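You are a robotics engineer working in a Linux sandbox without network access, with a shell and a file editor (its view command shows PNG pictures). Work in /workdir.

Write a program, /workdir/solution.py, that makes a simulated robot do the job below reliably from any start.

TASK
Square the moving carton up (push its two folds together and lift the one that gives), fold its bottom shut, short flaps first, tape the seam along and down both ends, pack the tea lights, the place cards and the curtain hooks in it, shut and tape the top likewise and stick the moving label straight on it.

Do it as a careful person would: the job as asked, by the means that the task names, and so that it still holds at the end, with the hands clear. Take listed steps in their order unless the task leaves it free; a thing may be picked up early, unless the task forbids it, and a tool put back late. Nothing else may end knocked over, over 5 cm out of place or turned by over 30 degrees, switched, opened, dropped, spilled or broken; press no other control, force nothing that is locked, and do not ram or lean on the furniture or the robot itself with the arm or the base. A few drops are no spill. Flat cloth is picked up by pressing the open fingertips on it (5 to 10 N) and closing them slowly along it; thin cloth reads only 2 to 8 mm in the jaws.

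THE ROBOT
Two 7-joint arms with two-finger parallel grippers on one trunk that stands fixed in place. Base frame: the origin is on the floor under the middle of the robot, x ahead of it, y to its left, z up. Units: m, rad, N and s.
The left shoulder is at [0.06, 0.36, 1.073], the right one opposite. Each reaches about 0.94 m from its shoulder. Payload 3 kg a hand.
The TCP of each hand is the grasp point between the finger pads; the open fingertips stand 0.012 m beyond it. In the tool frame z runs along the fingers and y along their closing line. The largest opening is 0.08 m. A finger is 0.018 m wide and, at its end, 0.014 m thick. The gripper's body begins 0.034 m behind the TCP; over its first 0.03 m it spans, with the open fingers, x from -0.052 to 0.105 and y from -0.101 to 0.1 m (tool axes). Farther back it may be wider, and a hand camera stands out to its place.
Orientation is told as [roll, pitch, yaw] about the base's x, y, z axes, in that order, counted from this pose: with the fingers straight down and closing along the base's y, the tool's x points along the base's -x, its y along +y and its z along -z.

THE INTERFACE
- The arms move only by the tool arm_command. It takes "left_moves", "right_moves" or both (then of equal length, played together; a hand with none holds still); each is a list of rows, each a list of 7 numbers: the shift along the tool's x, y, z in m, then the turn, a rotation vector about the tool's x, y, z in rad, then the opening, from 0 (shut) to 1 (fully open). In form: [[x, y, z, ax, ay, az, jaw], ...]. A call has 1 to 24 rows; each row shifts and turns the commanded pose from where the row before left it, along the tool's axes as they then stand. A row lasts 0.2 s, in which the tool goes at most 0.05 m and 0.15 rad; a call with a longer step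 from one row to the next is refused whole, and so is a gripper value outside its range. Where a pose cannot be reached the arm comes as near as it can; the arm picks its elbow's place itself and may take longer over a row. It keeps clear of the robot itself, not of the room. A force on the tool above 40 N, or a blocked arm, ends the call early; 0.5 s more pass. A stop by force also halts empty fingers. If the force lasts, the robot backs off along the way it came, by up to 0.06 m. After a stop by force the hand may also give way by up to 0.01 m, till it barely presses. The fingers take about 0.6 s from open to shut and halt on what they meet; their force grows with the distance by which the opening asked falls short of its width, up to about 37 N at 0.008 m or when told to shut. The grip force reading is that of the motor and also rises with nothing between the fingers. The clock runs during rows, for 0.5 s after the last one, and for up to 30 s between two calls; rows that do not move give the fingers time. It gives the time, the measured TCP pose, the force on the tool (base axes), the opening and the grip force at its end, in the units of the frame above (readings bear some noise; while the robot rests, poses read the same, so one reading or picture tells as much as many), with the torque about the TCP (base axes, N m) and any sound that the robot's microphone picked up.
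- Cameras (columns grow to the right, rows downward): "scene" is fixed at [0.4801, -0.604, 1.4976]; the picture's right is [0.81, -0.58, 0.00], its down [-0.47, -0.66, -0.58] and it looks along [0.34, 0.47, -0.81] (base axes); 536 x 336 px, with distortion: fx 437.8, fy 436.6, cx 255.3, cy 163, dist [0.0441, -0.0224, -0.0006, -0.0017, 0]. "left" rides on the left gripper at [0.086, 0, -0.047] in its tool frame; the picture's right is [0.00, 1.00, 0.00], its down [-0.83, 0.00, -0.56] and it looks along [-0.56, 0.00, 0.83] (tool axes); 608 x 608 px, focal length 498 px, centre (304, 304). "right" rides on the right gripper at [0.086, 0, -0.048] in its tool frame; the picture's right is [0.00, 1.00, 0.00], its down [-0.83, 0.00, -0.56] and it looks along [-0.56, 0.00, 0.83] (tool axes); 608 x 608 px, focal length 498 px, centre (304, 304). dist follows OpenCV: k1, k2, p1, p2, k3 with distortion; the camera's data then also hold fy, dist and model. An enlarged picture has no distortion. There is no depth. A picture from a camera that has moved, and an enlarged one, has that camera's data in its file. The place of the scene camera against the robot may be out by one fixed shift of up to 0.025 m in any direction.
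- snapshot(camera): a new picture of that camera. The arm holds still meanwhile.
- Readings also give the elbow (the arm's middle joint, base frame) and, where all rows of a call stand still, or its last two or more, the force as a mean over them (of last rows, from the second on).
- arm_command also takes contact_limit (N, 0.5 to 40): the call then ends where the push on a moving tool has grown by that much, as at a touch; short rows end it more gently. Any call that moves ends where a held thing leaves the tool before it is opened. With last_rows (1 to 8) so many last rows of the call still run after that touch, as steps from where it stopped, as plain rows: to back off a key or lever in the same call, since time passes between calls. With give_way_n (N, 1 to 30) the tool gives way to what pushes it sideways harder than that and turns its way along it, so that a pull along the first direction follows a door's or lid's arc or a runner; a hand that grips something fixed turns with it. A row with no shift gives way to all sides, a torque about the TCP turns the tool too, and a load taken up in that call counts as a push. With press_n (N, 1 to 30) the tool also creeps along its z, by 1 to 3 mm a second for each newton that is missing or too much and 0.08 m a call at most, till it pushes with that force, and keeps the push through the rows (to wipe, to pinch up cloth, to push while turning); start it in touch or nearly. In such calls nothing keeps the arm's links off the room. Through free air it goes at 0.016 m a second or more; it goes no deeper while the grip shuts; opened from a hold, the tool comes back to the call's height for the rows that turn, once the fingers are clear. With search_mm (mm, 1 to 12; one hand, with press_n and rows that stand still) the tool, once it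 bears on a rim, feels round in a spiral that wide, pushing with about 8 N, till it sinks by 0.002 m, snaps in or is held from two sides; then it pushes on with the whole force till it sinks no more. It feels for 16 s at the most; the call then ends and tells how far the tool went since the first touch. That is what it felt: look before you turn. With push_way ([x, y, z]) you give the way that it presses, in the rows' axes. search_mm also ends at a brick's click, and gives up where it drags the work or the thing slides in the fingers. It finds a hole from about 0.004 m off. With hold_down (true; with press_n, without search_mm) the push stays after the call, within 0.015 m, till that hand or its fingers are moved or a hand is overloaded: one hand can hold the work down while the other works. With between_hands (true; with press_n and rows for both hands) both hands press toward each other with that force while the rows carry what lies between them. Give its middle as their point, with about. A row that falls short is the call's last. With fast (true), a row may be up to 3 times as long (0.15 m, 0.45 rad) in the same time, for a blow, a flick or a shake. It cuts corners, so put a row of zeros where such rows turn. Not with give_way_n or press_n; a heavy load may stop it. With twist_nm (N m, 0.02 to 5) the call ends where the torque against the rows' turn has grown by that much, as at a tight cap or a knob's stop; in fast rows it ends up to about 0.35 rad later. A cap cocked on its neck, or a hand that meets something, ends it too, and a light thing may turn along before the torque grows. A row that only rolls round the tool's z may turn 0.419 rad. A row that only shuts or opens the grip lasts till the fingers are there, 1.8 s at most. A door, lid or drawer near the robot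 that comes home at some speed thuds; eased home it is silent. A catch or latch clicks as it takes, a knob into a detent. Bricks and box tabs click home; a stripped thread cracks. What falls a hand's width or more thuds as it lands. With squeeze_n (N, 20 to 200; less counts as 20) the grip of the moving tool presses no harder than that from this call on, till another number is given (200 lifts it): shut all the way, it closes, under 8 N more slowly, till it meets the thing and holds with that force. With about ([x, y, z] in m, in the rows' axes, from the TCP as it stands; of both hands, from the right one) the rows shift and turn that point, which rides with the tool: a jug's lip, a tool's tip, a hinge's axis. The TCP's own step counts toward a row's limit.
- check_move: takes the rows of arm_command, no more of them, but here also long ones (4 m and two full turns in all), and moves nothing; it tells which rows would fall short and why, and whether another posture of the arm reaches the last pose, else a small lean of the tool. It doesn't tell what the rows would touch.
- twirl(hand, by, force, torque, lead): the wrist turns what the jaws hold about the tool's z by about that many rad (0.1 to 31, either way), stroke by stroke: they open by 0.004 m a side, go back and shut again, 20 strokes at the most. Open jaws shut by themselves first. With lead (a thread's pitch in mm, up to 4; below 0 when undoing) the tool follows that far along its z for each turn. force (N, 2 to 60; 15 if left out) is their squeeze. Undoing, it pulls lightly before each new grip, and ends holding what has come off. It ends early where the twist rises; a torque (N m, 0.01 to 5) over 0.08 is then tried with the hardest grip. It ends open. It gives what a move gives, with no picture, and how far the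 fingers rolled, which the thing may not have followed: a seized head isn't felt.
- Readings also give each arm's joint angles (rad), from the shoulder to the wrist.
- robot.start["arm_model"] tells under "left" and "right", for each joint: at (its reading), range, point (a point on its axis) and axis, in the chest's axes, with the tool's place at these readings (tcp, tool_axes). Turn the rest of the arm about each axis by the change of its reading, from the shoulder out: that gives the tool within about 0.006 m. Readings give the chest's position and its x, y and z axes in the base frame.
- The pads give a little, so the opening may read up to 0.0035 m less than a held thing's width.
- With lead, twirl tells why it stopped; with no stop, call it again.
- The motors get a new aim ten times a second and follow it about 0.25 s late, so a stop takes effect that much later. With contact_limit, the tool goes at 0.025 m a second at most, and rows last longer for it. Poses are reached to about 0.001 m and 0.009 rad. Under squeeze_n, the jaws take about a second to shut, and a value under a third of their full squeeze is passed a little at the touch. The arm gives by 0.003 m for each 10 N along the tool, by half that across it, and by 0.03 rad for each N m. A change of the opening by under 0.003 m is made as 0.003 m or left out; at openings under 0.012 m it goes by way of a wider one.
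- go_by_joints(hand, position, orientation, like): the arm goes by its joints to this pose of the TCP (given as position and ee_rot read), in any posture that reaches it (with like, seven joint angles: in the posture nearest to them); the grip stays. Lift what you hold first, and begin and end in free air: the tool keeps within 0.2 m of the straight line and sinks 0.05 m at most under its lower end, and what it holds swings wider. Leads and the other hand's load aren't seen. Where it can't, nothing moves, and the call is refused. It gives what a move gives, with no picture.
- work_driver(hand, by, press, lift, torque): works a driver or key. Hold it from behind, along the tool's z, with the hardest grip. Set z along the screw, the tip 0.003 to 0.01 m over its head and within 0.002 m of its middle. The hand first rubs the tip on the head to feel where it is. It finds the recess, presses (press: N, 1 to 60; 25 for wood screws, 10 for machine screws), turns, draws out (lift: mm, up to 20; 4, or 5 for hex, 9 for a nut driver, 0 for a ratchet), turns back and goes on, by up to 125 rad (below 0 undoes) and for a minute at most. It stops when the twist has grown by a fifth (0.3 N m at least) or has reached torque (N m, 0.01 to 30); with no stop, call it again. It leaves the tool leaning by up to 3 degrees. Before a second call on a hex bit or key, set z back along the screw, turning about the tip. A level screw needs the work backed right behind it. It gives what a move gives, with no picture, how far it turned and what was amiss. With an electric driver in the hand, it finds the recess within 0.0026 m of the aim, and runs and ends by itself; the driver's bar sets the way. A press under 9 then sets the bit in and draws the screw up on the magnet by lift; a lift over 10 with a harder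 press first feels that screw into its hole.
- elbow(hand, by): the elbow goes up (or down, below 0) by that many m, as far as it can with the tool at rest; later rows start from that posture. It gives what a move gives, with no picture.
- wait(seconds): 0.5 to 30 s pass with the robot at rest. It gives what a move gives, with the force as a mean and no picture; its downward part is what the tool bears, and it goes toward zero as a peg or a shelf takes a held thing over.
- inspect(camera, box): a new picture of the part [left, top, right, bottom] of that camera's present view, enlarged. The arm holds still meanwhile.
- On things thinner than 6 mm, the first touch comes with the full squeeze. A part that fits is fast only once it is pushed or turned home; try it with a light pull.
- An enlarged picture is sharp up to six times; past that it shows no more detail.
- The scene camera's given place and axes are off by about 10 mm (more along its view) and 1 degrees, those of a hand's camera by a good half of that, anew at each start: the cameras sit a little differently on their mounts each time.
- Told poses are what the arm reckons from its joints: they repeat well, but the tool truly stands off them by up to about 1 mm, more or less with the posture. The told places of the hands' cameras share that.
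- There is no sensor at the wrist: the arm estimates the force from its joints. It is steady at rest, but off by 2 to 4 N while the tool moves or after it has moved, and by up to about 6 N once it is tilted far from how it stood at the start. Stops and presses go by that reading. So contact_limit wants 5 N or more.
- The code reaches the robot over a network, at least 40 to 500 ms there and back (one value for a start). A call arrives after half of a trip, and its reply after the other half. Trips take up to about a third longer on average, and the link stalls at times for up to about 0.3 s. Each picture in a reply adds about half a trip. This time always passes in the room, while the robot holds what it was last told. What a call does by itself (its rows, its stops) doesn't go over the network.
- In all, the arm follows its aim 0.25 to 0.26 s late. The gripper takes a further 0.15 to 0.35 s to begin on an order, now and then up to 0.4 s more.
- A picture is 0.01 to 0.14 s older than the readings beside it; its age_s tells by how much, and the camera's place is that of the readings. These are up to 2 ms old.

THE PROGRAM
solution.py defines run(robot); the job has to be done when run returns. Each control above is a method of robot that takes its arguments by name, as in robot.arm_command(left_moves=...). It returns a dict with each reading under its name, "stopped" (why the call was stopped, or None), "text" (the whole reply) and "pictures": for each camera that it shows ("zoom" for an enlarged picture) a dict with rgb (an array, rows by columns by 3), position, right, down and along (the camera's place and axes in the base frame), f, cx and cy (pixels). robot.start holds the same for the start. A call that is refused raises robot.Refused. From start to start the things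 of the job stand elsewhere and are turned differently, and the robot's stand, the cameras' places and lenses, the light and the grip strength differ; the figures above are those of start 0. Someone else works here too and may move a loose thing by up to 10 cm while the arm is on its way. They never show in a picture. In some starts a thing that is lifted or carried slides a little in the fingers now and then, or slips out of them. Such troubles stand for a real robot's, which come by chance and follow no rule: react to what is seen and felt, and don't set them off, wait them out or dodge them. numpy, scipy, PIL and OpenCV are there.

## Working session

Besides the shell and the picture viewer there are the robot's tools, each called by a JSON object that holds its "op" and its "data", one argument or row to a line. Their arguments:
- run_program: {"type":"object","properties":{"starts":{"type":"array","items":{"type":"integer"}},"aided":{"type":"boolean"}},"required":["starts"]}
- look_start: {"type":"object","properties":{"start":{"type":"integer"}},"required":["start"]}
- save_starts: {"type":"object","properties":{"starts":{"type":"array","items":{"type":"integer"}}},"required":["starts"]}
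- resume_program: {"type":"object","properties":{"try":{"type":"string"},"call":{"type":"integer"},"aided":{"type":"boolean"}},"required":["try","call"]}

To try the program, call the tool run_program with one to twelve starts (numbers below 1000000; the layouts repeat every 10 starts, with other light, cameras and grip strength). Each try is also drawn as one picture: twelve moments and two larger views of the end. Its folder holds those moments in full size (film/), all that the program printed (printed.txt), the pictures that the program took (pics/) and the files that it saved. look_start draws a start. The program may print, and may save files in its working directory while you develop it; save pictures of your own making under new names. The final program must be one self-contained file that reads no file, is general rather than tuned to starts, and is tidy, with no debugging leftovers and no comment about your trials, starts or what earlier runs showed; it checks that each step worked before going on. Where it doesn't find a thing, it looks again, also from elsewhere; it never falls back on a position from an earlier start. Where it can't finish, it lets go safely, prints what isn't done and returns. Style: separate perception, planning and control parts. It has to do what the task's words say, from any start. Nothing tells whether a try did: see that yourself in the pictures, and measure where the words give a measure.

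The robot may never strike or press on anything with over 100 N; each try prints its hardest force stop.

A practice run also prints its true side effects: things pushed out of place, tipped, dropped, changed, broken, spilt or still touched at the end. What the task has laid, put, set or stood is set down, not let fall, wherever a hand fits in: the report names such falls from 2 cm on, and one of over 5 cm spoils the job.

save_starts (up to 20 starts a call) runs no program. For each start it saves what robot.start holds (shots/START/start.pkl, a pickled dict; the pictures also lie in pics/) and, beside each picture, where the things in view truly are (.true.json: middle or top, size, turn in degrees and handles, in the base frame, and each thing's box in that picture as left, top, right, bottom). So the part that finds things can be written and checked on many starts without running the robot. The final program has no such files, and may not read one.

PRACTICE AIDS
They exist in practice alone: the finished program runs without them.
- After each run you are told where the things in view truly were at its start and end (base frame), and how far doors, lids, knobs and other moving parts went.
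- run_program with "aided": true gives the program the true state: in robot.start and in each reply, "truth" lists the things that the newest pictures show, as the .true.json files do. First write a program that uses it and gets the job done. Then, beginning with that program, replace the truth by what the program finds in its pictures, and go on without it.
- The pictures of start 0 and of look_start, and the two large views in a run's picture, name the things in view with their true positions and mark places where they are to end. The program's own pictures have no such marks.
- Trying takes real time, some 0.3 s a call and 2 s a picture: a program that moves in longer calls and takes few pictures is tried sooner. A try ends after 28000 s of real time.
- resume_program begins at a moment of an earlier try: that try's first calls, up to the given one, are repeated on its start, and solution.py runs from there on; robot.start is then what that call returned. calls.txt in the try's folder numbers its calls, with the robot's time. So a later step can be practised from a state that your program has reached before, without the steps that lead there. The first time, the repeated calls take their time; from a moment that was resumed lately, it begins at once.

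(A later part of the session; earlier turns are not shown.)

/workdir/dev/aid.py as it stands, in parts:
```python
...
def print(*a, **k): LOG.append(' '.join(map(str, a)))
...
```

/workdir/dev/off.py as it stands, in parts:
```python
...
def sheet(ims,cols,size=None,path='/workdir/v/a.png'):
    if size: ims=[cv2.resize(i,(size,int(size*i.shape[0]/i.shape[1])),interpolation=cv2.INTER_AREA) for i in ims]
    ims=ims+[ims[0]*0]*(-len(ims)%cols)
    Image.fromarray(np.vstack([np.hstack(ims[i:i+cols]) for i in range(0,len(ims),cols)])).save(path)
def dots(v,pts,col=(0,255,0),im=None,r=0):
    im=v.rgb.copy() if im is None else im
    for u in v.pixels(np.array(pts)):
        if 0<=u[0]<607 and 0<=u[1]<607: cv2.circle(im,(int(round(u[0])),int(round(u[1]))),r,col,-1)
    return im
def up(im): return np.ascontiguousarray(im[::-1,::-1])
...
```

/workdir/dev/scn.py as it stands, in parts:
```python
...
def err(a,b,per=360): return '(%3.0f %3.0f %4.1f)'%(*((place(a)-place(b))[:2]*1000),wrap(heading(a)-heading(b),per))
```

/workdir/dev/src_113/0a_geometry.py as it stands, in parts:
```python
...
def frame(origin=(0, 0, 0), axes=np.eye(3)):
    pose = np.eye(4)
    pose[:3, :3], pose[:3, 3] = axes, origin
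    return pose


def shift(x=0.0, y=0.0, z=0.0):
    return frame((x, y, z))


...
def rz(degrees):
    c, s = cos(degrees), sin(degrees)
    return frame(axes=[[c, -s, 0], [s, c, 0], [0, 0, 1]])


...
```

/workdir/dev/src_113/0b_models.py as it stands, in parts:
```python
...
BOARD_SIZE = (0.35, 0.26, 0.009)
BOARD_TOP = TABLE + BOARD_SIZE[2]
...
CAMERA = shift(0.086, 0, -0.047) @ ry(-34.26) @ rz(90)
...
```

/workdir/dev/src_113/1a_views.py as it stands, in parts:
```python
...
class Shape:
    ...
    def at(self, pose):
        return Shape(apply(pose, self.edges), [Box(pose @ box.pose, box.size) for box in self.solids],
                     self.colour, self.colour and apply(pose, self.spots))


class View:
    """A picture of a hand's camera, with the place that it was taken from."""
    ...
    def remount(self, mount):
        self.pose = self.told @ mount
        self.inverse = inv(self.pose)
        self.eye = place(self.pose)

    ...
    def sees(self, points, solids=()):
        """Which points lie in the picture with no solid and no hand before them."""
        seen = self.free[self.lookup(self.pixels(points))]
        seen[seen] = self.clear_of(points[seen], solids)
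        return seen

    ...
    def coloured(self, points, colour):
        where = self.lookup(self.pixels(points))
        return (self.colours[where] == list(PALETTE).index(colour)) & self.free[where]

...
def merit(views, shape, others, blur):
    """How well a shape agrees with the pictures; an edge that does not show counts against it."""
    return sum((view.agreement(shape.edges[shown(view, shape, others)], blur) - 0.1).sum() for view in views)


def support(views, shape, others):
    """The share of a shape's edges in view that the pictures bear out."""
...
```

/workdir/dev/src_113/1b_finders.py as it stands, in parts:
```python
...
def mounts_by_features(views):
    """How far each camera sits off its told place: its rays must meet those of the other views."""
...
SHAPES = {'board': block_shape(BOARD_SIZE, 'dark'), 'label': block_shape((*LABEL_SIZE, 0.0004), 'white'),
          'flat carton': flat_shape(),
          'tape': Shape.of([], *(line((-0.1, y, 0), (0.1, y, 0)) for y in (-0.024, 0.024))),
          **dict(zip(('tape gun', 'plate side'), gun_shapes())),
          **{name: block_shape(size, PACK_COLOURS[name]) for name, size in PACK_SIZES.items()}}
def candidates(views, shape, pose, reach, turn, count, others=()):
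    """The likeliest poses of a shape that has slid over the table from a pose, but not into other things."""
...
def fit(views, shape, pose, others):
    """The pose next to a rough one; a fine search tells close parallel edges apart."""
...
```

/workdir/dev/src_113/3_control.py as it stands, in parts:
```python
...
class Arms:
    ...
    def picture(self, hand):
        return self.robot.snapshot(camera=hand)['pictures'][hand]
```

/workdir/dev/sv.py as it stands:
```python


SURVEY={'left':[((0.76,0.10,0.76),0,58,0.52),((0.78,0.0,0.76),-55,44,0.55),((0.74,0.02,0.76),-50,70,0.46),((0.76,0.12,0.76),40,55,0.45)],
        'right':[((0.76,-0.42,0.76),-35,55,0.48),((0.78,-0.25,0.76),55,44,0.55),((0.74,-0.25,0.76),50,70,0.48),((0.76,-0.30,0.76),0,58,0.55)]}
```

{"op": "run_program", "data": {
  "starts": [100,101,102,103,104,105,106,107]
}}

```text
start 100: the program ran to its end; ended at 1236 s after 437 calls; force stops 0; side effects: none; picture: runs/113_start100/film.png
truly, at the start (base frame, m): moving carton middle [0.738, -0.127, 0.742], turned -94.0 degrees; tea lights middle [0.657, 0.07, 0.77], turned -7.0 degrees; moving carton inside top [0.693, -0.124, 0.823], turned -94.0 degrees; place cards middle [0.636, 0.19, 0.764], turned -93.0 degrees; curtain hooks middle [0.721, 0.186, 0.766], turned -84.0 degrees; moving label middle [0.851, 0.138, 0.824], turned -89.0 degrees; moving carton back bottom flap middle [0.637, -0.281, 0.751], turned to 0.0 degrees (shut 90.0, open 0.0); moving carton front bottom flap middle [0.647, -0.121, 0.742], turned to 0.0 degrees (shut 90.0, open 0.0); moving carton left bottom flap middle [0.652, -0.091, 0.748], turned to 0.0 degrees (shut 90.0, open 0.0); moving carton back wall middle [0.728, -0.286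, 0.751], turned to 178.0 degrees (shut 90.0, open 0.0); black felt board middle [0.771, 0.147, 0.744], turned -89.0 degrees
truly, at the end (base frame, m): moving carton middle [0.661, -0.141, 0.792], turned 0.0 degrees; moving label middle [0.662, -0.183, 0.845], turned -90.0 degrees; moving carton back top flap middle [0.655, -0.264, 0.843], turned to 90.0 degrees (shut 90.0, open 0.0); moving carton left top flap middle [0.587, -0.224, 0.839], turned to 89.9 degrees (shut 90.0, open 0.0); moving carton front top flap middle [0.661, -0.182, 0.843], turned to 90.2 degrees (shut 90.0, open 0.0)
truly, parts that move: moving carton back bottom flap turns from 90 (shut) to 0 (open) degrees: 0 at the start, -5.4 to 90.3 on the way, 90 at the end; moving carton front bottom flap turns from 90 (shut) to 0 (open) degrees: 0 at the start, -1.4 to 90.3 on the way, 90 at the end; moving carton left bottom flap turns from 90 (shut) to 0 (open) degrees: 0 at the start, 0 to 97.9 on the way, 89.7 at the end; moving carton back wall turns from 90 (shut) to 0 (open) degrees: 178 at the start, 45 to 178 on the way, 88.1 at the end; moving carton back top flap turns from 90 (shut) to 0 (open) degrees: 0 at the start, -60.1 to 90.3 on the way, 90 at the end; moving carton left wall turns from 90 (shut) to 0 (open) degrees: 2 at the start, 2 to 135 on the way, 91.9 at the end; moving carton left top flap turns from 90 (shut) to 0 (open) degrees: 0 at the start, 0 to 96.8 on the way, 89.9 at the end; moving carton front top flap turns from 90 (shut) to 0 (open) degrees: 0 at the start, -58.6 to 90.3 on the way, 90.2 at the end
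Could not pack the place cards: the fingers missed the place cards
The carton is packed, taped and labelled.

start 101: the program ran to its end; ended at 1154 s after 483 calls; force stops 0; side effects: none; picture: runs/113_start101/film.png
truly, at the start (base frame, m): moving carton middle [0.736, -0.14, 0.742], turned -93.0 degrees; tea lights middle [0.671, 0.053, 0.77], turned -6.0 degrees; moving carton inside top [0.691, -0.138, 0.823], turned -93.0 degrees; place cards middle [0.647, 0.172, 0.764], turned -92.0 degrees; curtain hooks middle [0.732, 0.171, 0.766], turned -83.0 degrees; moving label middle [0.864, 0.126, 0.824], turned -88.0 degrees; moving carton back bottom flap middle [0.636, -0.295, 0.751], turned to 0.0 degrees (shut 90.0, open 0.0); moving carton back wall middle [0.727, -0.3, 0.751], turned to 178.0 degrees (shut 90.0, open 0.0); moving carton front bottom flap middle [0.645, -0.135, 0.742], turned to 0.0 degrees (shut 90.0, open 0.0); moving carton left bottom flap middle [0.65, -0.105, 0.748], turned to 0.0 degrees (shut 90.0, open 0.0); moving carton left wall middle [0.738, -0.11, 0.748], turned to 2.0 degrees (shut 90.0, open 0.0); moving carton back top flap middle [0.819, -0.305, 0.751], turned to 0.0 degrees (shut 90.0, open 0.0); moving carton front top flap middle [0.827, -0.145, 0.742], turned to 0.0 degrees (shut 90.0, open 0.0); moving carton left top flap middle [0.825, -0.115, 0.748], turned to 0.0 degrees (shut 90.0, open 0.0); red tape gun middle [0.76, -0.551, 0.769], turned -28.0 degrees
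truly, at the end (base frame, m): moving carton middle [0.659, -0.145, 0.792], turned -2.0 degrees; moving label middle [0.663, -0.187, 0.845], turned -92.0 degrees; moving carton back top flap middle [0.653, -0.268, 0.843], turned to 90.0 degrees (shut 90.0, open 0.0); moving carton left top flap middle [0.584, -0.224, 0.839], turned to 89.9 degrees (shut 90.0, open 0.0); moving carton front top flap middle [0.657, -0.186, 0.843], turned to 90.2 degrees (shut 90.0, open 0.0)
truly, parts that move: moving carton back bottom flap turns from 90 (shut) to 0 (open) degrees: 0 at the start, -6.2 to 90.3 on the way, 90 at the end; moving carton back wall turns from 90 (shut) to 0 (open) degrees: 178 at the start, 45 to 178 on the way, 90 at the end; moving carton front bottom flap turns from 90 (shut) to 0 (open) degrees: 0 at the start, -1.2 to 90.3 on the way, 90 at the end; moving carton left bottom flap turns from 90 (shut) to 0 (open) degrees: 0 at the start, 0 to 98.1 on the way, 89.7 at the end; moving carton left wall turns from 90 (shut) to 0 (open) degrees: 2 at the start, 2 to 135 on the way, 90 at the end; moving carton back top flap turns from 90 (shut) to 0 (open) degrees: 0 at the start, -59.4 to 90.3 on the way, 90 at the end; moving carton front top flap turns from 90 (shut) to 0 (open) degrees: 0 at the start, -58.7 to 90.3 on the way, 90.2 at the end; moving carton left top flap turns from 90 (shut) to 0 (open) degrees: 0 at the start, 0 to 97.2 on the way, 89.9 at the end
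Could not look round: the board cannot be seen
Could not look round: the board cannot be seen
Could not look round: the board cannot be seen
The carton is packed, taped and labelled.

start 102: the program ran to its end; ended at 1087 s after 414 calls; force stops 0; side effects: none; picture: runs/113_start102/film.png
truly, at the start (base frame, m): moving carton middle [0.755, -0.23, 0.742], turned -90.0 degrees; tea lights middle [0.65, -0.03, 0.77], turned -8.0 degrees; moving carton inside top [0.71, -0.23, 0.823], turned -90.0 degrees; place cards middle [0.63, 0.09, 0.764], turned -94.0 degrees; curtain hooks middle [0.715, 0.085, 0.766], turned -85.0 degrees; moving label middle [0.845, 0.035, 0.824], turned -90.0 degrees; black felt board middle [0.765, 0.045, 0.744], turned -90.0 degrees; label feeder middle [0.871, 0.035, 0.786], turned -90.0 degrees; moving carton back bottom flap middle [0.664, -0.39, 0.751], turned to 0.0 degrees (shut 90.0, open 0.0); moving carton back wall middle [0.755, -0.39, 0.751], turned to 178.0 degrees (shut 90.0, open 0.0); moving carton right wall middle [0.755, -0.421, 0.745], turned to 2.0 degrees (shut 90.0, open 0.0); moving carton front bottom flap middle [0.664, -0.23, 0.742], turned to 0.0 degrees (shut 90.0, open 0.0); moving carton left bottom flap middle [0.667, -0.2, 0.748], turned to 0.0 degrees (shut 90.0, open 0.0); moving carton left wall middle [0.755, -0.2, 0.748], turned to 2.0 degrees (shut 90.0, open 0.0); moving carton back top flap middle [0.846, -0.39, 0.751], turned to 0.0 degrees (shut 90.0, open 0.0)
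truly, at the end (base frame, m): moving carton middle [0.651, -0.163, 0.792], turned -2.0 degrees; moving label middle [0.65, -0.205, 0.845], turned -92.0 degrees; moving carton back top flap middle [0.641, -0.286, 0.843], turned to 90.0 degrees (shut 90.0, open 0.0); moving carton left top flap middle [0.574, -0.243, 0.839], turned to 89.9 degrees (shut 90.0, open 0.0); moving carton front top flap middle [0.65, -0.204, 0.843], turned to 90.2 degrees (shut 90.0, open 0.0)
truly, parts that move: moving carton back bottom flap turns from 90 (shut) to 0 (open) degrees: 0 at the start, -4.5 to 90.3 on the way, 90 at the end; moving carton back wall turns from 90 (shut) to 0 (open) degrees: 178 at the start, 45 to 178 on the way, 88 at the end; moving carton right wall turns from 90 (shut) to 0 (open) degrees: 2 at the start, 2 to 135 on the way, 92 at the end; moving carton front bottom flap turns from 90 (shut) to 0 (open) degrees: 0 at the start, -0.3 to 90.3 on the way, 90 at the end; moving carton left bottom flap turns from 90 (shut) to 0 (open) degrees: 0 at the start, 0 to 97.5 on the way, 89.7 at the end; moving carton left wall turns from 90 (shut) to 0 (open) degrees: 2 at the start, 2 to 135 on the way, 92 at the end; moving carton back top flap turns from 90 (shut) to 0 (open) degrees: 0 at the start, -59.6 to 90.3 on the way, 90 at the end; moving carton left top flap turns from 90 (shut) to 0 (open) degrees: 0 at the start, 0 to 97 on the way, 89.9 at the end
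The carton is packed, taped and labelled.

start 103: the program ran to its end; ended at 1119 s after 402 calls; force stops 0; side effects: none; picture: runs/113_start103/film.png
truly, at the start (base frame, m): moving carton middle [0.714, -0.177, 0.742], turned -83.0 degrees; tea lights middle [0.664, 0.078, 0.77], turned -12.0 degrees; moving carton inside top [0.67, -0.183, 0.823], turned -83.0 degrees; place cards middle [0.652, 0.199, 0.764], turned -98.0 degrees; curtain hooks middle [0.736, 0.189, 0.766], turned -89.0 degrees; moving label middle [0.863, 0.13, 0.824], turned -94.0 degrees; moving carton front bottom flap middle [0.624, -0.188, 0.742], turned to 0.0 degrees (shut 90.0, open 0.0); moving carton left bottom flap middle [0.624, -0.158, 0.748], turned to 0.0 degrees (shut 90.0, open 0.0); moving carton back bottom flap middle [0.642, -0.347, 0.751], turned to 0.0 degrees (shut 90.0, open 0.0); moving carton left wall middle [0.711, -0.147, 0.748], turned to 2.0 degrees (shut 90.0, open 0.0); moving carton back wall middle [0.733, -0.336, 0.751], turned to 178.0 degrees (shut 90.0, open 0.0); black felt board middle [0.784, 0.145, 0.744], turned -94.0 degrees; moving carton left top flap middle [0.798, -0.137, 0.748], turned to 0.0 degrees (shut 90.0, open 0.0); moving carton front top flap middle [0.805, -0.166, 0.742], turned to 0.0 degrees (shut 90.0, open 0.0); moving carton back top flap middle [0.824, -0.325, 0.751], turned to 0.0 degrees (shut 90.0, open 0.0); label feeder middle [0.889, 0.128, 0.786], turned -94.0 degrees
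truly, at the end (base frame, m): moving carton middle [0.667, -0.142, 0.792], turned 0.0 degrees; moving label middle [0.669, -0.183, 0.845], turned -90.0 degrees; moving carton back top flap middle [0.661, -0.265, 0.843], turned to 90.0 degrees (shut 90.0, open 0.0); moving carton left top flap middle [0.593, -0.225, 0.839], turned to 89.9 degrees (shut 90.0, open 0.0); moving carton front top flap middle [0.667, -0.183, 0.843], turned to 90.2 degrees (shut 90.0, open 0.0)
truly, parts that move: moving carton front bottom flap turns from 90 (shut) to 0 (open) degrees: 0 at the start, -0.2 to 90.3 on the way, 90 at the end; moving carton left bottom flap turns from 90 (shut) to 0 (open) degrees: 0 at the start, 0 to 97.9 on the way, 89.7 at the end; moving carton back bottom flap turns from 90 (shut) to 0 (open) degrees: 0 at the start, -5 to 90.3 on the way, 90 at the end; moving carton left wall turns from 90 (shut) to 0 (open) degrees: 2 at the start, 2 to 135 on the way, 91.9 at the end; moving carton back wall turns from 90 (shut) to 0 (open) degrees: 178 at the start, 45 to 178 on the way, 88.1 at the end; moving carton left top flap turns from 90 (shut) to 0 (open) degrees: 0 at the start, 0 to 97.3 on the way, 89.9 at the end; moving carton front top flap turns from 90 (shut) to 0 (open) degrees: 0 at the start, -59.1 to 90.3 on the way, 90.2 at the end; moving carton back top flap turns from 90 (shut) to 0 (open) degrees: 0 at the start, -59.1 to 90.3 on the way, 90 at the end
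The carton is packed, taped and labelled.

start 104: the program ran to its end; ended at 570 s after 242 calls; force stops 0; side effects: none; picture: runs/113_start104/film.png
truly, at the start (base frame, m): moving carton middle [0.797, -0.275, 0.742], turned -94.0 degrees; tea lights middle [0.705, -0.086, 0.77], turned -3.0 degrees; moving carton inside top [0.752, -0.272, 0.823], turned -94.0 degrees; place cards middle [0.674, 0.031, 0.764], turned -89.0 degrees; curtain hooks middle [0.759, 0.034, 0.766], turned -80.0 degrees; moving label middle [0.893, -0.003, 0.824], turned -85.0 degrees; moving carton back bottom flap middle [0.695, -0.428, 0.751], turned to 0.0 degrees (shut 90.0, open 0.0); black felt board middle [0.812, -0.001, 0.744], turned -85.0 degrees; moving carton right bottom flap middle [0.697, -0.459, 0.745], turned to -0.0 degrees (shut 90.0, open 0.0); moving carton front bottom flap middle [0.705, -0.269, 0.742], turned to 0.0 degrees (shut 90.0, open 0.0); moving carton left bottom flap middle [0.711, -0.239, 0.748], turned to 0.0 degrees (shut 90.0, open 0.0); red t-shirt middle [0.858, 0.428, 0.772], its own corners (two of the hem, then the upper outer ends) [[0.779, 0.423, 0.741], [0.851, 0.432, 0.741], [0.907, 0.329, 0.741], [0.803, 0.505, 0.741]], the middle of its top edge [0.942, 0.405, 0.745], 20% lying open; label feeder middle [0.919, -0.001, 0.786], turned -85.0 degrees; moving carton back wall middle [0.786, -0.435, 0.751], turned to 178.0 degrees (shut 90.0, open 0.0); moving carton left wall middle [0.799, -0.245, 0.748], turned to 2.0 degrees (shut 90.0, open 0.0)
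truly, at the end (base frame, m): moving carton middle [0.669, -0.203, 0.871], turned 178.0 degrees; tea lights middle [0.705, -0.086, 0.77], turned -3.0 degrees; place cards middle [0.674, 0.031, 0.764], turned -89.0 degrees; curtain hooks middle [0.759, 0.034, 0.766], turned -80.0 degrees; moving label middle [0.893, -0.003, 0.824], turned -85.0 degrees; red tape gun middle [0.807, -0.743, 0.786], turned 12.0 degrees; moving carton front bottom flap middle [0.668, -0.235, 0.947], turned to 51.8 degrees (shut 90.0, open 0.0); moving carton right bottom flap middle [0.598, -0.28, 0.919], turned to 88.7 degrees (shut 90.0, open 0.0); moving carton back bottom flap middle [0.669, -0.335, 0.948], turned to 50.1 degrees (shut 90.0, open 0.0); moving carton right wall middle [0.557, -0.28, 0.871], turned to 92.0 degrees (shut 90.0, open 0.0); moving carton left bottom flap middle [0.74, -0.289, 0.919], turned to 88.7 degrees (shut 90.0, open 0.0); moving carton back wall middle [0.668, -0.367, 0.871], turned to 88.0 degrees (shut 90.0, open 0.0)
truly, parts that move: moving carton back bottom flap turns from 90 (shut) to 0 (open) degrees: 0 at the start, -4.3 to 86 on the way, 50.1 at the end; moving carton right bottom flap turns from 90 (shut) to 0 (open) degrees: -0 at the start, -0 to 97.2 on the way, 88.7 at the end; moving carton front bottom flap turns from 90 (shut) to 0 (open) degrees: 0 at the start, -0.3 to 89.2 on the way, 51.8 at the end; moving carton left bottom flap turns from 90 (shut) to 0 (open) degrees: 0 at the start, 0 to 97.5 on the way, 88.7 at the end; moving carton back wall turns from 90 (shut) to 0 (open) degrees: 178 at the start, 45 to 178 on the way, 88 at the end; moving carton left wall turns from 90 (shut) to 0 (open) degrees: 2 at the start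, 2 to 135 on the way, 92 at the end; moving carton back top flap turns from 90 (shut) to 0 (open) degrees: 0 at the start, -0.5 to 4.3 on the way, 0.9 at the end; moving carton front top flap turns from 90 (shut) to 0 (open) degrees: 0 at the start, -1 to 2.2 on the way, 1.3 at the end
Could not tape the bottom: the arm stopped: stopped in row 7 (right hand): the held thing left the tool; the commanded pose is now the measured one
Could not tape the bottom: the tape gun cannot be seen
Could not tape the bottom: the tape gun cannot be seen
Could not tape the bottom: the tape gun cannot be seen
Could not tape the bottom: the tape gun cannot be seen
Could not tape the bottom: the tape gun cannot be seen
Not done: tape the bottom; lay the tape gun aside; turn the carton over; spread the long flaps; pack the tea lights; pack the place cards; pack the curtain hooks; fold the far short top flap; fold the near short top flap; catch the short top flaps under a long one; fold the long top flaps; tape the top; put the tape gun back; stick the label on

start 105: the program ran to its end; ended at 1139 s after 424 calls; force stops 0; side effects: none; picture: runs/113_start105/film.png
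truly, at the start (base frame, m): moving carton middle [0.721, -0.081, 0.742], turned -79.0 degrees; tea lights middle [0.681, 0.113, 0.77], turned -5.0 degrees; moving carton inside top [0.677, -0.089, 0.823], turned -79.0 degrees; place cards middle [0.655, 0.232, 0.764], turned -91.0 degrees; curtain hooks middle [0.74, 0.231, 0.766], turned -82.0 degrees; moving label middle [0.872, 0.188, 0.824], turned -87.0 degrees; moving carton front bottom flap middle [0.632, -0.098, 0.742], turned to 0.0 degrees (shut 90.0, open 0.0); moving carton left bottom flap middle [0.63, -0.067, 0.748], turned to 0.0 degrees (shut 90.0, open 0.0); moving carton back bottom flap middle [0.662, -0.255, 0.751], turned to 0.0 degrees (shut 90.0, open 0.0); moving carton right bottom flap middle [0.671, -0.284, 0.745], turned to -0.0 degrees (shut 90.0, open 0.0); moving carton left wall middle [0.716, -0.051, 0.748], turned to 2.0 degrees (shut 90.0, open 0.0); moving carton back wall middle [0.752, -0.238, 0.751], turned to 178.0 degrees (shut 90.0, open 0.0); moving carton right wall middle [0.757, -0.267, 0.745], turned to 2.0 degrees (shut 90.0, open 0.0); moving carton left top flap middle [0.801, -0.034, 0.748], turned to 0.0 degrees (shut 90.0, open 0.0); moving carton front top flap middle [0.811, -0.063, 0.742], turned to 0.0 degrees (shut 90.0, open 0.0); moving carton back top flap middle [0.841, -0.22, 0.751], turned to 0.0 degrees (shut 90.0, open 0.0)
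truly, at the end (base frame, m): moving carton middle [0.66, -0.142, 0.792], turned -1.0 degrees; moving label middle [0.66, -0.185, 0.845], turned -91.0 degrees; moving carton back top flap middle [0.653, -0.265, 0.843], turned to 90.0 degrees (shut 90.0, open 0.0); moving carton left top flap middle [0.585, -0.224, 0.839], turned to 89.9 degrees (shut 90.0, open 0.0); moving carton front top flap middle [0.659, -0.182, 0.843], turned to 90.2 degrees (shut 90.0, open 0.0)
truly, parts that move: moving carton front bottom flap turns from 90 (shut) to 0 (open) degrees: 0 at the start, 0 to 90.3 on the way, 90 at the end; moving carton left bottom flap turns from 90 (shut) to 0 (open) degrees: 0 at the start, 0 to 98.1 on the way, 89.7 at the end; moving carton back bottom flap turns from 90 (shut) to 0 (open) degrees: 0 at the start, -4.4 to 90.3 on the way, 90 at the end; moving carton right bottom flap turns from 90 (shut) to 0 (open) degrees: -0 at the start, -0 to 97.1 on the way, 89.7 at the end; moving carton left wall turns from 90 (shut) to 0 (open) degrees: 2 at the start, 2 to 135 on the way, 91.9 at the end; moving carton back wall turns from 90 (shut) to 0 (open) degrees: 178 at the start, 45 to 178 on the way, 88.1 at the end; moving carton right wall turns from 90 (shut) to 0 (open) degrees: 2 at the start, 2 to 135 on the way, 91.9 at the end; moving carton left top flap turns from 90 (shut) to 0 (open) degrees: 0 at the start, 0 to 96.6 on the way, 89.9 at the end
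The carton is packed, taped and labelled.

start 106: the program ran to its end; ended at 1052 s after 402 calls; force stops 0; side effects: none; picture: runs/113_start106/film.png
truly, at the start (base frame, m): moving carton middle [0.717, -0.151, 0.742], turned -67.0 degrees; tea lights middle [0.668, 0.057, 0.77], turned -5.0 degrees; moving carton inside top [0.676, -0.168, 0.823], turned -67.0 degrees; place cards middle [0.642, 0.176, 0.764], turned -91.0 degrees; curtain hooks middle [0.727, 0.175, 0.766], turned -82.0 degrees; moving label middle [0.859, 0.132, 0.824], turned -87.0 degrees; black felt board middle [0.779, 0.138, 0.744], turned -87.0 degrees; moving carton left bottom flap middle [0.625, -0.157, 0.748], turned to 0.0 degrees (shut 90.0, open 0.0); moving carton front bottom flap middle [0.633, -0.186, 0.742], turned to 0.0 degrees (shut 90.0, open 0.0); label feeder middle [0.885, 0.133, 0.786], turned -87.0 degrees; moving carton left wall middle [0.706, -0.123, 0.748], turned to 2.0 degrees (shut 90.0, open 0.0); moving carton back bottom flap middle [0.694, -0.334, 0.751], turned to 0.0 degrees (shut 90.0, open 0.0); moving carton right bottom flap middle [0.71, -0.36, 0.745], turned to -0.0 degrees (shut 90.0, open 0.0); moving carton left top flap middle [0.787, -0.09, 0.748], turned to 0.0 degrees (shut 90.0, open 0.0); moving carton back wall middle [0.779, -0.299, 0.751], turned to 178.0 degrees (shut 90.0, open 0.0)
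truly, at the end (base frame, m): moving carton middle [0.662, -0.142, 0.792], turned 0.0 degrees; moving label middle [0.667, -0.184, 0.845], turned -90.0 degrees; moving carton back top flap middle [0.656, -0.265, 0.843], turned to 90.0 degrees (shut 90.0, open 0.0); moving carton left top flap middle [0.587, -0.225, 0.839], turned to 89.9 degrees (shut 90.0, open 0.0); moving carton front top flap middle [0.662, -0.182, 0.843], turned to 90.2 degrees (shut 90.0, open 0.0)
truly, parts that move: moving carton left bottom flap turns from 90 (shut) to 0 (open) degrees: 0 at the start, 0 to 97.4 on the way, 89.7 at the end; moving carton front bottom flap turns from 90 (shut) to 0 (open) degrees: 0 at the start, -0.1 to 90.3 on the way, 90 at the end; moving carton left wall turns from 90 (shut) to 0 (open) degrees: 2 at the start, 2 to 135 on the way, 92 at the end; moving carton back bottom flap turns from 90 (shut) to 0 (open) degrees: 0 at the start, -3.8 to 90.3 on the way, 90 at the end; moving carton right bottom flap turns from 90 (shut) to 0 (open) degrees: -0 at the start, -0 to 97.7 on the way, 89.7 at the end; moving carton left top flap turns from 90 (shut) to 0 (open) degrees: 0 at the start, 0 to 96.9 on the way, 89.9 at the end; moving carton back wall turns from 90 (shut) to 0 (open) degrees: 178 at the start, 45 to 178 on the way, 88 at the end; moving carton right wall turns from 90 (shut) to 0 (open) degrees: 2 at the start, 2 to 135 on the way, 92 at the end
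The carton is packed, taped and labelled.

start 107: the program ran to its end; ended at 1184 s after 439 calls; force stops 0; side effects: none; picture: runs/113_start107/film.png
truly, at the start (base frame, m): moving carton middle [0.733, -0.237, 0.742], turned -98.0 degrees; tea lights middle [0.66, -0.034, 0.77], turned -4.0 degrees; moving carton inside top [0.689, -0.231, 0.823], turned -98.0 degrees; place cards middle [0.632, 0.085, 0.764], turned -90.0 degrees; curtain hooks middle [0.718, 0.085, 0.766], turned -81.0 degrees; moving label middle [0.851, 0.044, 0.824], turned -86.0 degrees; moving carton front bottom flap middle [0.643, -0.225, 0.742], turned to 0.0 degrees (shut 90.0, open 0.0); moving carton left bottom flap middle [0.651, -0.196, 0.748], turned to 0.0 degrees (shut 90.0, open 0.0); black felt board middle [0.77, 0.049, 0.744], turned -86.0 degrees; moving carton back bottom flap middle [0.621, -0.383, 0.751], turned to 0.0 degrees (shut 90.0, open 0.0); moving carton right bottom flap middle [0.621, -0.414, 0.745], turned to -0.0 degrees (shut 90.0, open 0.0); label feeder middle [0.877, 0.046, 0.786], turned -86.0 degrees; moving carton left wall middle [0.737, -0.208, 0.748], turned to 2.0 degrees (shut 90.0, open 0.0); moving carton back wall middle [0.711, -0.396, 0.751], turned to 178.0 degrees (shut 90.0, open 0.0); moving carton right wall middle [0.707, -0.426, 0.745], turned to 2.0 degrees (shut 90.0, open 0.0)
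truly, at the end (base frame, m): moving carton middle [0.646, -0.183, 0.792], turned -6.0 degrees; moving label middle [0.646, -0.226, 0.845], turned -95.0 degrees; moving carton back top flap middle [0.636, -0.305, 0.843], turned to 90.0 degrees (shut 90.0, open 0.0); moving carton left top flap middle [0.568, -0.257, 0.839], turned to 89.9 degrees (shut 90.0, open 0.0); moving carton front top flap middle [0.642, -0.223, 0.843], turned to 90.2 degrees (shut 90.0, open 0.0)
truly, parts that move: moving carton front bottom flap turns from 90 (shut) to 0 (open) degrees: 0 at the start, -1.4 to 90.3 on the way, 90 at the end; moving carton left bottom flap turns from 90 (shut) to 0 (open) degrees: 0 at the start, 0 to 97.9 on the way, 89.7 at the end; moving carton back bottom flap turns from 90 (shut) to 0 (open) degrees: 0 at the start, -6.2 to 90.3 on the way, 90 at the end; moving carton right bottom flap turns from 90 (shut) to 0 (open) degrees: -0 at the start, -0 to 97.1 on the way, 89.7 at the end; moving carton left wall turns from 90 (shut) to 0 (open) degrees: 2 at the start, 2 to 135 on the way, 89.3 at the end; moving carton back wall turns from 90 (shut) to 0 (open) degrees: 178 at the start, 45 to 178 on the way, 90.7 at the end; moving carton right wall turns from 90 (shut) to 0 (open) degrees: 2 at the start, 2 to 135 on the way, 89.3 at the end; moving carton back top flap turns from 90 (shut) to 0 (open) degrees: 0 at the start, -59.9 to 90.3 on the way, 90 at the end
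Could not pack the curtain hooks: the arm stopped: stopped in row 4 (left hand): the held thing left the tool; the commanded pose is now the measured one
The carton is packed, taped and labelled.
```

View /workdir/runs/113_start104/film.png

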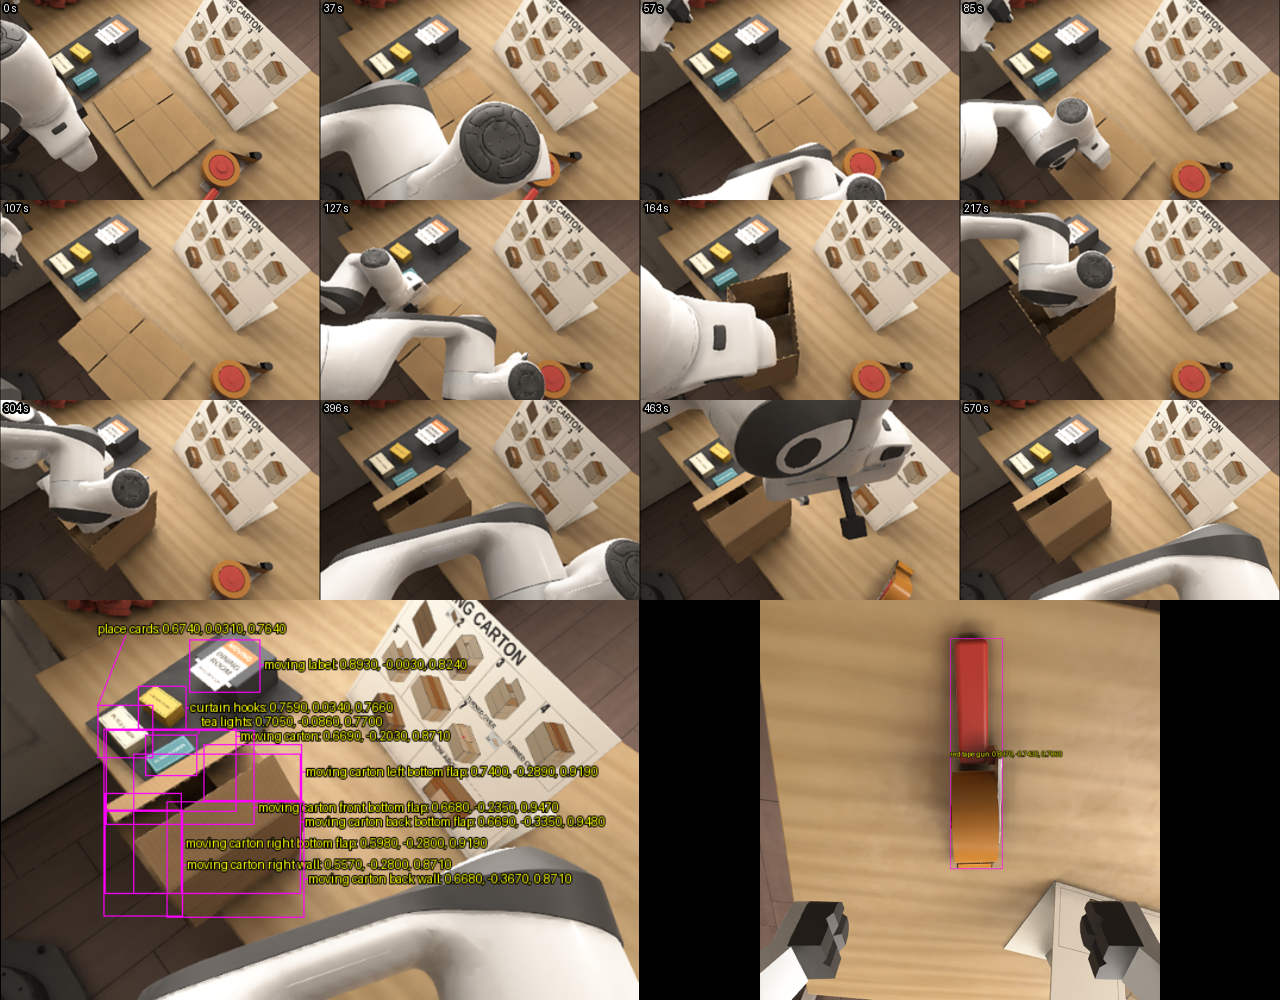

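```bash
cd /workdir; ls runs/113_start104/pics | tail -60 | tr '\n' ' '; sed -n 140,175p runs/113_start104/calls.txt | cut -c1-160; cat dev/off.py | head -60
```

```text
183_right.json 183_right.png 186_right.json 186_right.png 188_right.json 188_right.png 190_right.json 190_right.png 192_right.json 192_right.png 202_left.json 202_left.png 203_right.json 203_right.png 206_right.json 206_right.png 208_right.json 208_right.png 210_right.json 210_right.png 213_right.json 213_right.png 222_left.json 222_left.png 223_right.json 223_right.png 226_right.json 226_right.png 229_right.json 229_right.png 231_right.json 231_right.png 233_right.json 233_right.png 242_left.json 242_left.png 243_right.json 243_right.png 247_right.json 247_right.png 249_right.json 249_right.png 251_right.json 251_right.png 253_right.json 253_right.png 262_left.json 262_left.png 263_right.json 263_right.png 267_right.json 267_right.png 269_right.json 269_right.png 271_right.json 271_right.png 273_right.json 273_right.png 275_right.json 275_right.png 140 405.0 s arm_command
141 407.0 s arm_command
142 409.2 s arm_command
143 410.6 s arm_command
144 411.5 s arm_command
145 413.6 s arm_command
146 417.0 s go_by_joints
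147 418.0 s go_by_joints
148 418.3 s snapshot
149 418.6 s snapshot
150 422.6 s arm_command
151 425.8 s go_by_joints
152 426.0 s snapshot
153 428.2 s go_by_joints
154 428.5 s snapshot
155 430.1 s go_by_joints
156 430.4 s snapshot
157 432.8 s go_by_joints
158 433.1 s snapshot
159 438.6 s arm_command
160 439.9 s arm_command
161 441.9 s arm_command
162 443.3 s arm_command
163 444.2 s arm_command
164 445.1 s arm_command
165 448.1 s go_by_joints
166 449.1 s go_by_joints
167 449.4 s snapshot
168 449.7 s snapshot
169 453.6 s arm_command
170 456.7 s go_by_joints
171 456.9 s snapshot
172 459.2 s go_by_joints
173 459.4 s snapshot
174 460.9 s go_by_joints
175 461.1 s snapshot
import pickle,glob,json,os,sys,time
from PIL import Image
for f in sorted(glob.glob('/workdir/dev/src/[012]*.py')): exec(open(f).read())
if 'SURVEY' not in globals(): exec(open('/workdir/dev/sv.py').read())
np.set_printoptions(precision=3,suppress=True,linewidth=170)
def picture(path):
    d=json.load(open(path[:-4]+'.json')); d={k:(np.array(v) if isinstance(v,list) else v) for k,v in d.items()}
    d['rgb']=np.array(Image.open(path).convert('RGB')); return d
def handposes(reply):
    return {h:(frame(reply[h+'_position'],Rotation.from_euler('xyz',reply[h+'_ee_rot']).as_matrix()@np.diag([-1.,1,-1])),reply[h+'_finger_gap']) for h in HANDS}
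class Run:
    def __init__(s,name):
        s.dir=sorted(glob.glob('/workdir/runs/%s*'%name))[-1]; s.rec=pickle.load(open(glob.glob(s.dir+'/**/rec.pkl',recursive=True)[0],'rb')); s.log=s.rec['log']
        s.files={}
        for f in glob.glob(s.dir+'/pics/*.png'): s.files[int(os.path.basename(f)[:3])]=f
        fs=[f for k,f in sorted(s.files.items()) if k>0]
        for e in s.log[::-1]:
            while not (e['camera'] in os.path.basename(fs[-1]) and np.allclose(json.load(open(fs[-1][:-4]+'.json'))['position'],e['position'],atol=3e-4)): fs.pop()
            e['file']=fs.pop()
        s.mount=s.rec.get('mount') or {h:np.eye(4) for h in HANDS}
    def view(s,i,scale=1.0):
        e=s.log[i]; p=picture(e['file']); assert np.allclose(p['position'],e['position'],atol=1e-3)
        v=View(p,e['camera'],handposes(e['reply']) if 'left_position' in e['reply'] else {h:(viewpoint(*SURVEY[h][i//2]),0.08) for h in HANDS},s.mount[e['camera']],scale); v.truth={t['name'].replace('moving carton ',''):t for t in e['truth'] or []}; return v
def sheet(ims,cols,size=None,path='/workdir/v/a.png'):
    if size: ims=[cv2.resize(i,(size,int(size*i.shape[0]/i.shape[1])),interpolation=cv2.INTER_AREA) for i in ims]
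    ims=ims+[ims[0]*0]*(-len(ims)%cols)
    Image.fromarray(np.vstack([np.hstack(ims[i:i+cols]) for i in range(0,len(ims),cols)])).save(path)
def dots(v,pts,col=(0,255,0),im=None,r=0):
    im=v.rgb.copy() if im is None else im
    for u in v.pixels(np.array(pts)):
        if 0<=u[0]<607 and 0<=u[1]<607: cv2.circle(im,(int(round(u[0])),int(round(u[1]))),r,col,-1)
    return im
def up(im): return np.ascontiguousarray(im[::-1,::-1])
def boxline(b,n=30):
    c=b.corners(); return np.vstack([np.linspace(c[i],c[j],n) for i in range(8) for j in range(i) if bin(i^j).count('1')==1])
def tbox(t): return Box(frame(t['centre'])@rz(t['yaw']),t['size'])
```

```bash
cd /workdir; export OMP_NUM_THREADS=1 OPENBLAS_NUM_THREADS=1; ls runs/113_start104/pics | grep png | tr '\n' ' ' | cut -c1-1500; cat > dev/t52.py <<'E'
exec(open('dev/scn.py').read())
d='runs/113_start104/pics/'
ims=[up(picture(d+'%d_right.png'%i)['rgb']) for i in (186,188,190,192,273,275)]
sheet(ims,3,440)
E
python3 dev/t52.py; sed -n 126,142p runs/113_start104/calls.txt | tr '\n' ';'
```

```text
000_left.png 000_right.png 000_scene.png 002_left.png 003_right.png 005_left.png 006_right.png 009_left.png 010_right.png 013_left.png 014_right.png 016_left.png 017_right.png 020_left.png 021_right.png 025_left.png 026_right.png 030_right.png 045_right.png 048_left.png 049_right.png 060_left.png 061_right.png 070_left.png 072_right.png 077_left.png 078_right.png 100_left.png 101_right.png 109_left.png 110_right.png 118_left.png 119_right.png 127_left.png 128_right.png 132_left.png 141_left.png 142_right.png 150_left.png 151_right.png 164_left.png 165_right.png 169_right.png 182_left.png 183_right.png 186_right.png 188_right.png 190_right.png 192_right.png 202_left.png 203_right.png 206_right.png 208_right.png 210_right.png 213_right.png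 222_left.png 223_right.png 226_right.png 229_right.png 231_right.png 233_right.png 242_left.png 243_right.png 247_right.png 249_right.png 251_right.png 253_right.png 262_left.png 263_right.png 267_right.png 269_right.png 271_right.png 273_right.png 275_right.png 
126 353.5 s arm_command;127 374.3 s wait;128 378.1 s arm_command;129 382.2 s arm_command;130 385.8 s go_by_joints;131 388.3 s go_by_joints;132 388.5 s snapshot;133 388.9 s snapshot;134 392.6 s arm_command;135 395.8 s go_by_joints;136 396.0 s snapshot;137 398.6 s arm_command;138 401.3 s arm_command;139 403.5 s arm_command;140 405.0 s arm_command;141 407.0 s arm_command;142 409.2 s arm_command;
```

View /workdir/v/a.png

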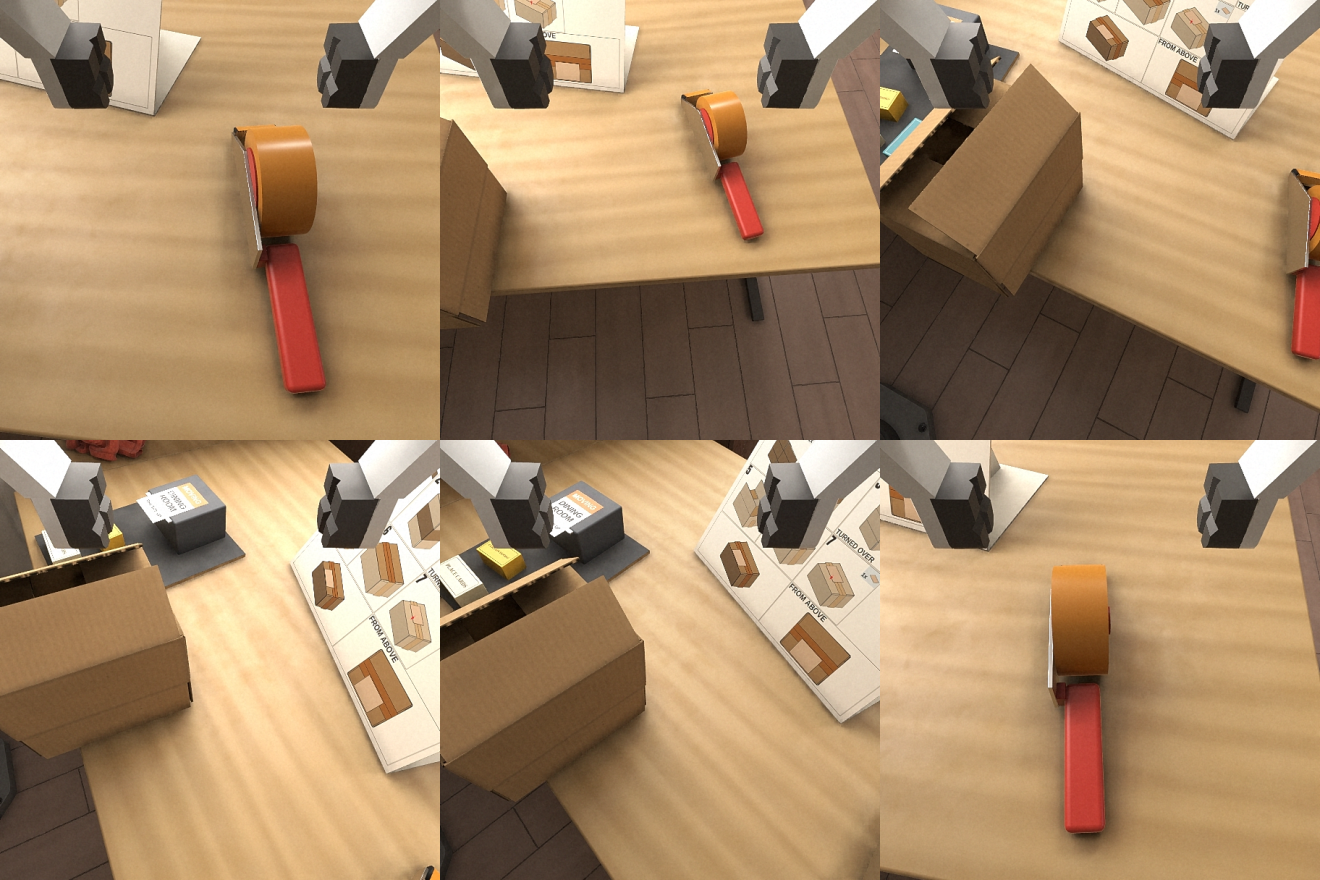

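```bash
cd /workdir; export OMP_NUM_THREADS=1 OPENBLAS_NUM_THREADS=1; cat > dev/raw.py <<'E'
exec(open('dev/scn.py').read())
def rawviews(run,first,count,mount=None,gap=0.08):
    fs=[f for f in sorted(glob.glob('runs/%s/pics/*.png'%run)) if 'scene' not in f and int(os.path.basename(f)[:3])>0][first:first+count] if isinstance(first,int) else [glob.glob('runs/%s/pics/%03d_*.png'%(run,i))[0] for i in first]
    ps=[picture(f) for f in fs]; hs=['left' if 'left' in os.path.basename(f) else 'right' for f in fs]
    tool=[frame(p['position'],Rotation.from_matrix(np.column_stack([p[k] for k in ('right','down','along')])).as_matrix())@inv(CAMERA) for p in ps]
    out=[]
    for i,(p,h) in enumerate(zip(ps,hs)):
        st={h:(tool[i],gap)}; j=i+1 if h=='left' else i-1
        if 0<=j<len(ps) and hs[j]!=h: st[hs[j]]=(tool[j],gap)
        out.append(View(p,h,st,(mount or {}).get(h,np.eye(4))))
    return out
E
cat > dev/t53.py <<'E'
exec(open('dev/raw.py').read())
for k in (0,3):
    V=rawviews('113_start101',12*k,12); rough=mounts_by_features(V); remount(V,rough); print(k,'rough',rough*np.tile([1000]*3+[1]*3,2))
    sh=SHAPES['board']; g=shift(0.8, 0.15, BOARD_TOP - BOARD_SIZE[2] / 2); T=shift(0.783,0.133,g[2,3])@rz(2)
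    for c in [*candidates(V,sh,g,0.2,25,4),T]:
        f=fit(V,sh,c,()); s=sh.at(f); hits=[v.coloured(s.spots,'dark')[v.sees(s.spots,())] for v in V]
        print(err(c,T),err(f,T),'merit %.0f support %.2f colour %d/%d'%(merit(V,s,(),1),support(V,s,()),sum(map(np.sum,hits)),sum(map(len,hits))))
    if k==0: sheet([up(dots(v,sh.at(T).edges[:,0])) for v in V[::2]],3,440)
E
python3 dev/t53.py
```

```text
0 rough [-2.03   3.619 14.419  0.129  0.439  0.035  0.045  0.639  2.476 -0.141 -0.046 -0.705]
( -5  -5 -0.5) ( -3  -2  0.1) merit 22 support 0.41 colour 47/59
( -5 -14  5.4) ( -8 -10  3.7) merit -139 support 0.28 colour 50/59
( 13   4 -6.4) (  9  -2 -6.4) merit -138 support 0.29 colour 48/60
( 75  -5 -0.5) ( 77  -1 -0.9) merit -56 support 0.32 colour 42/63
(  0   0  0.0) ( -3  -1  0.4) merit 10 support 0.46 colour 46/59
3 rough [-2.016  4.611 12.473  0.152  0.429  0.009 -0.779  1.955  0.428 -0.217  0.122 -0.895]
( -5  -5 -0.5) (  1  -2  0.4) merit 199 support 0.69 colour 47/60
( -5 -14  5.4) ( -6  -9  3.9) merit -119 support 0.30 colour 54/62
( 21  -5  2.4) ( 14  -1  0.4) merit 92 support 0.53 colour 46/61
( 13   4 -6.4) ( 10   5 -6.4) merit -145 support 0.28 colour 51/59
(  0   0  0.0) (  1  -2  0.4) merit 200 support 0.69 colour 47/60
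```

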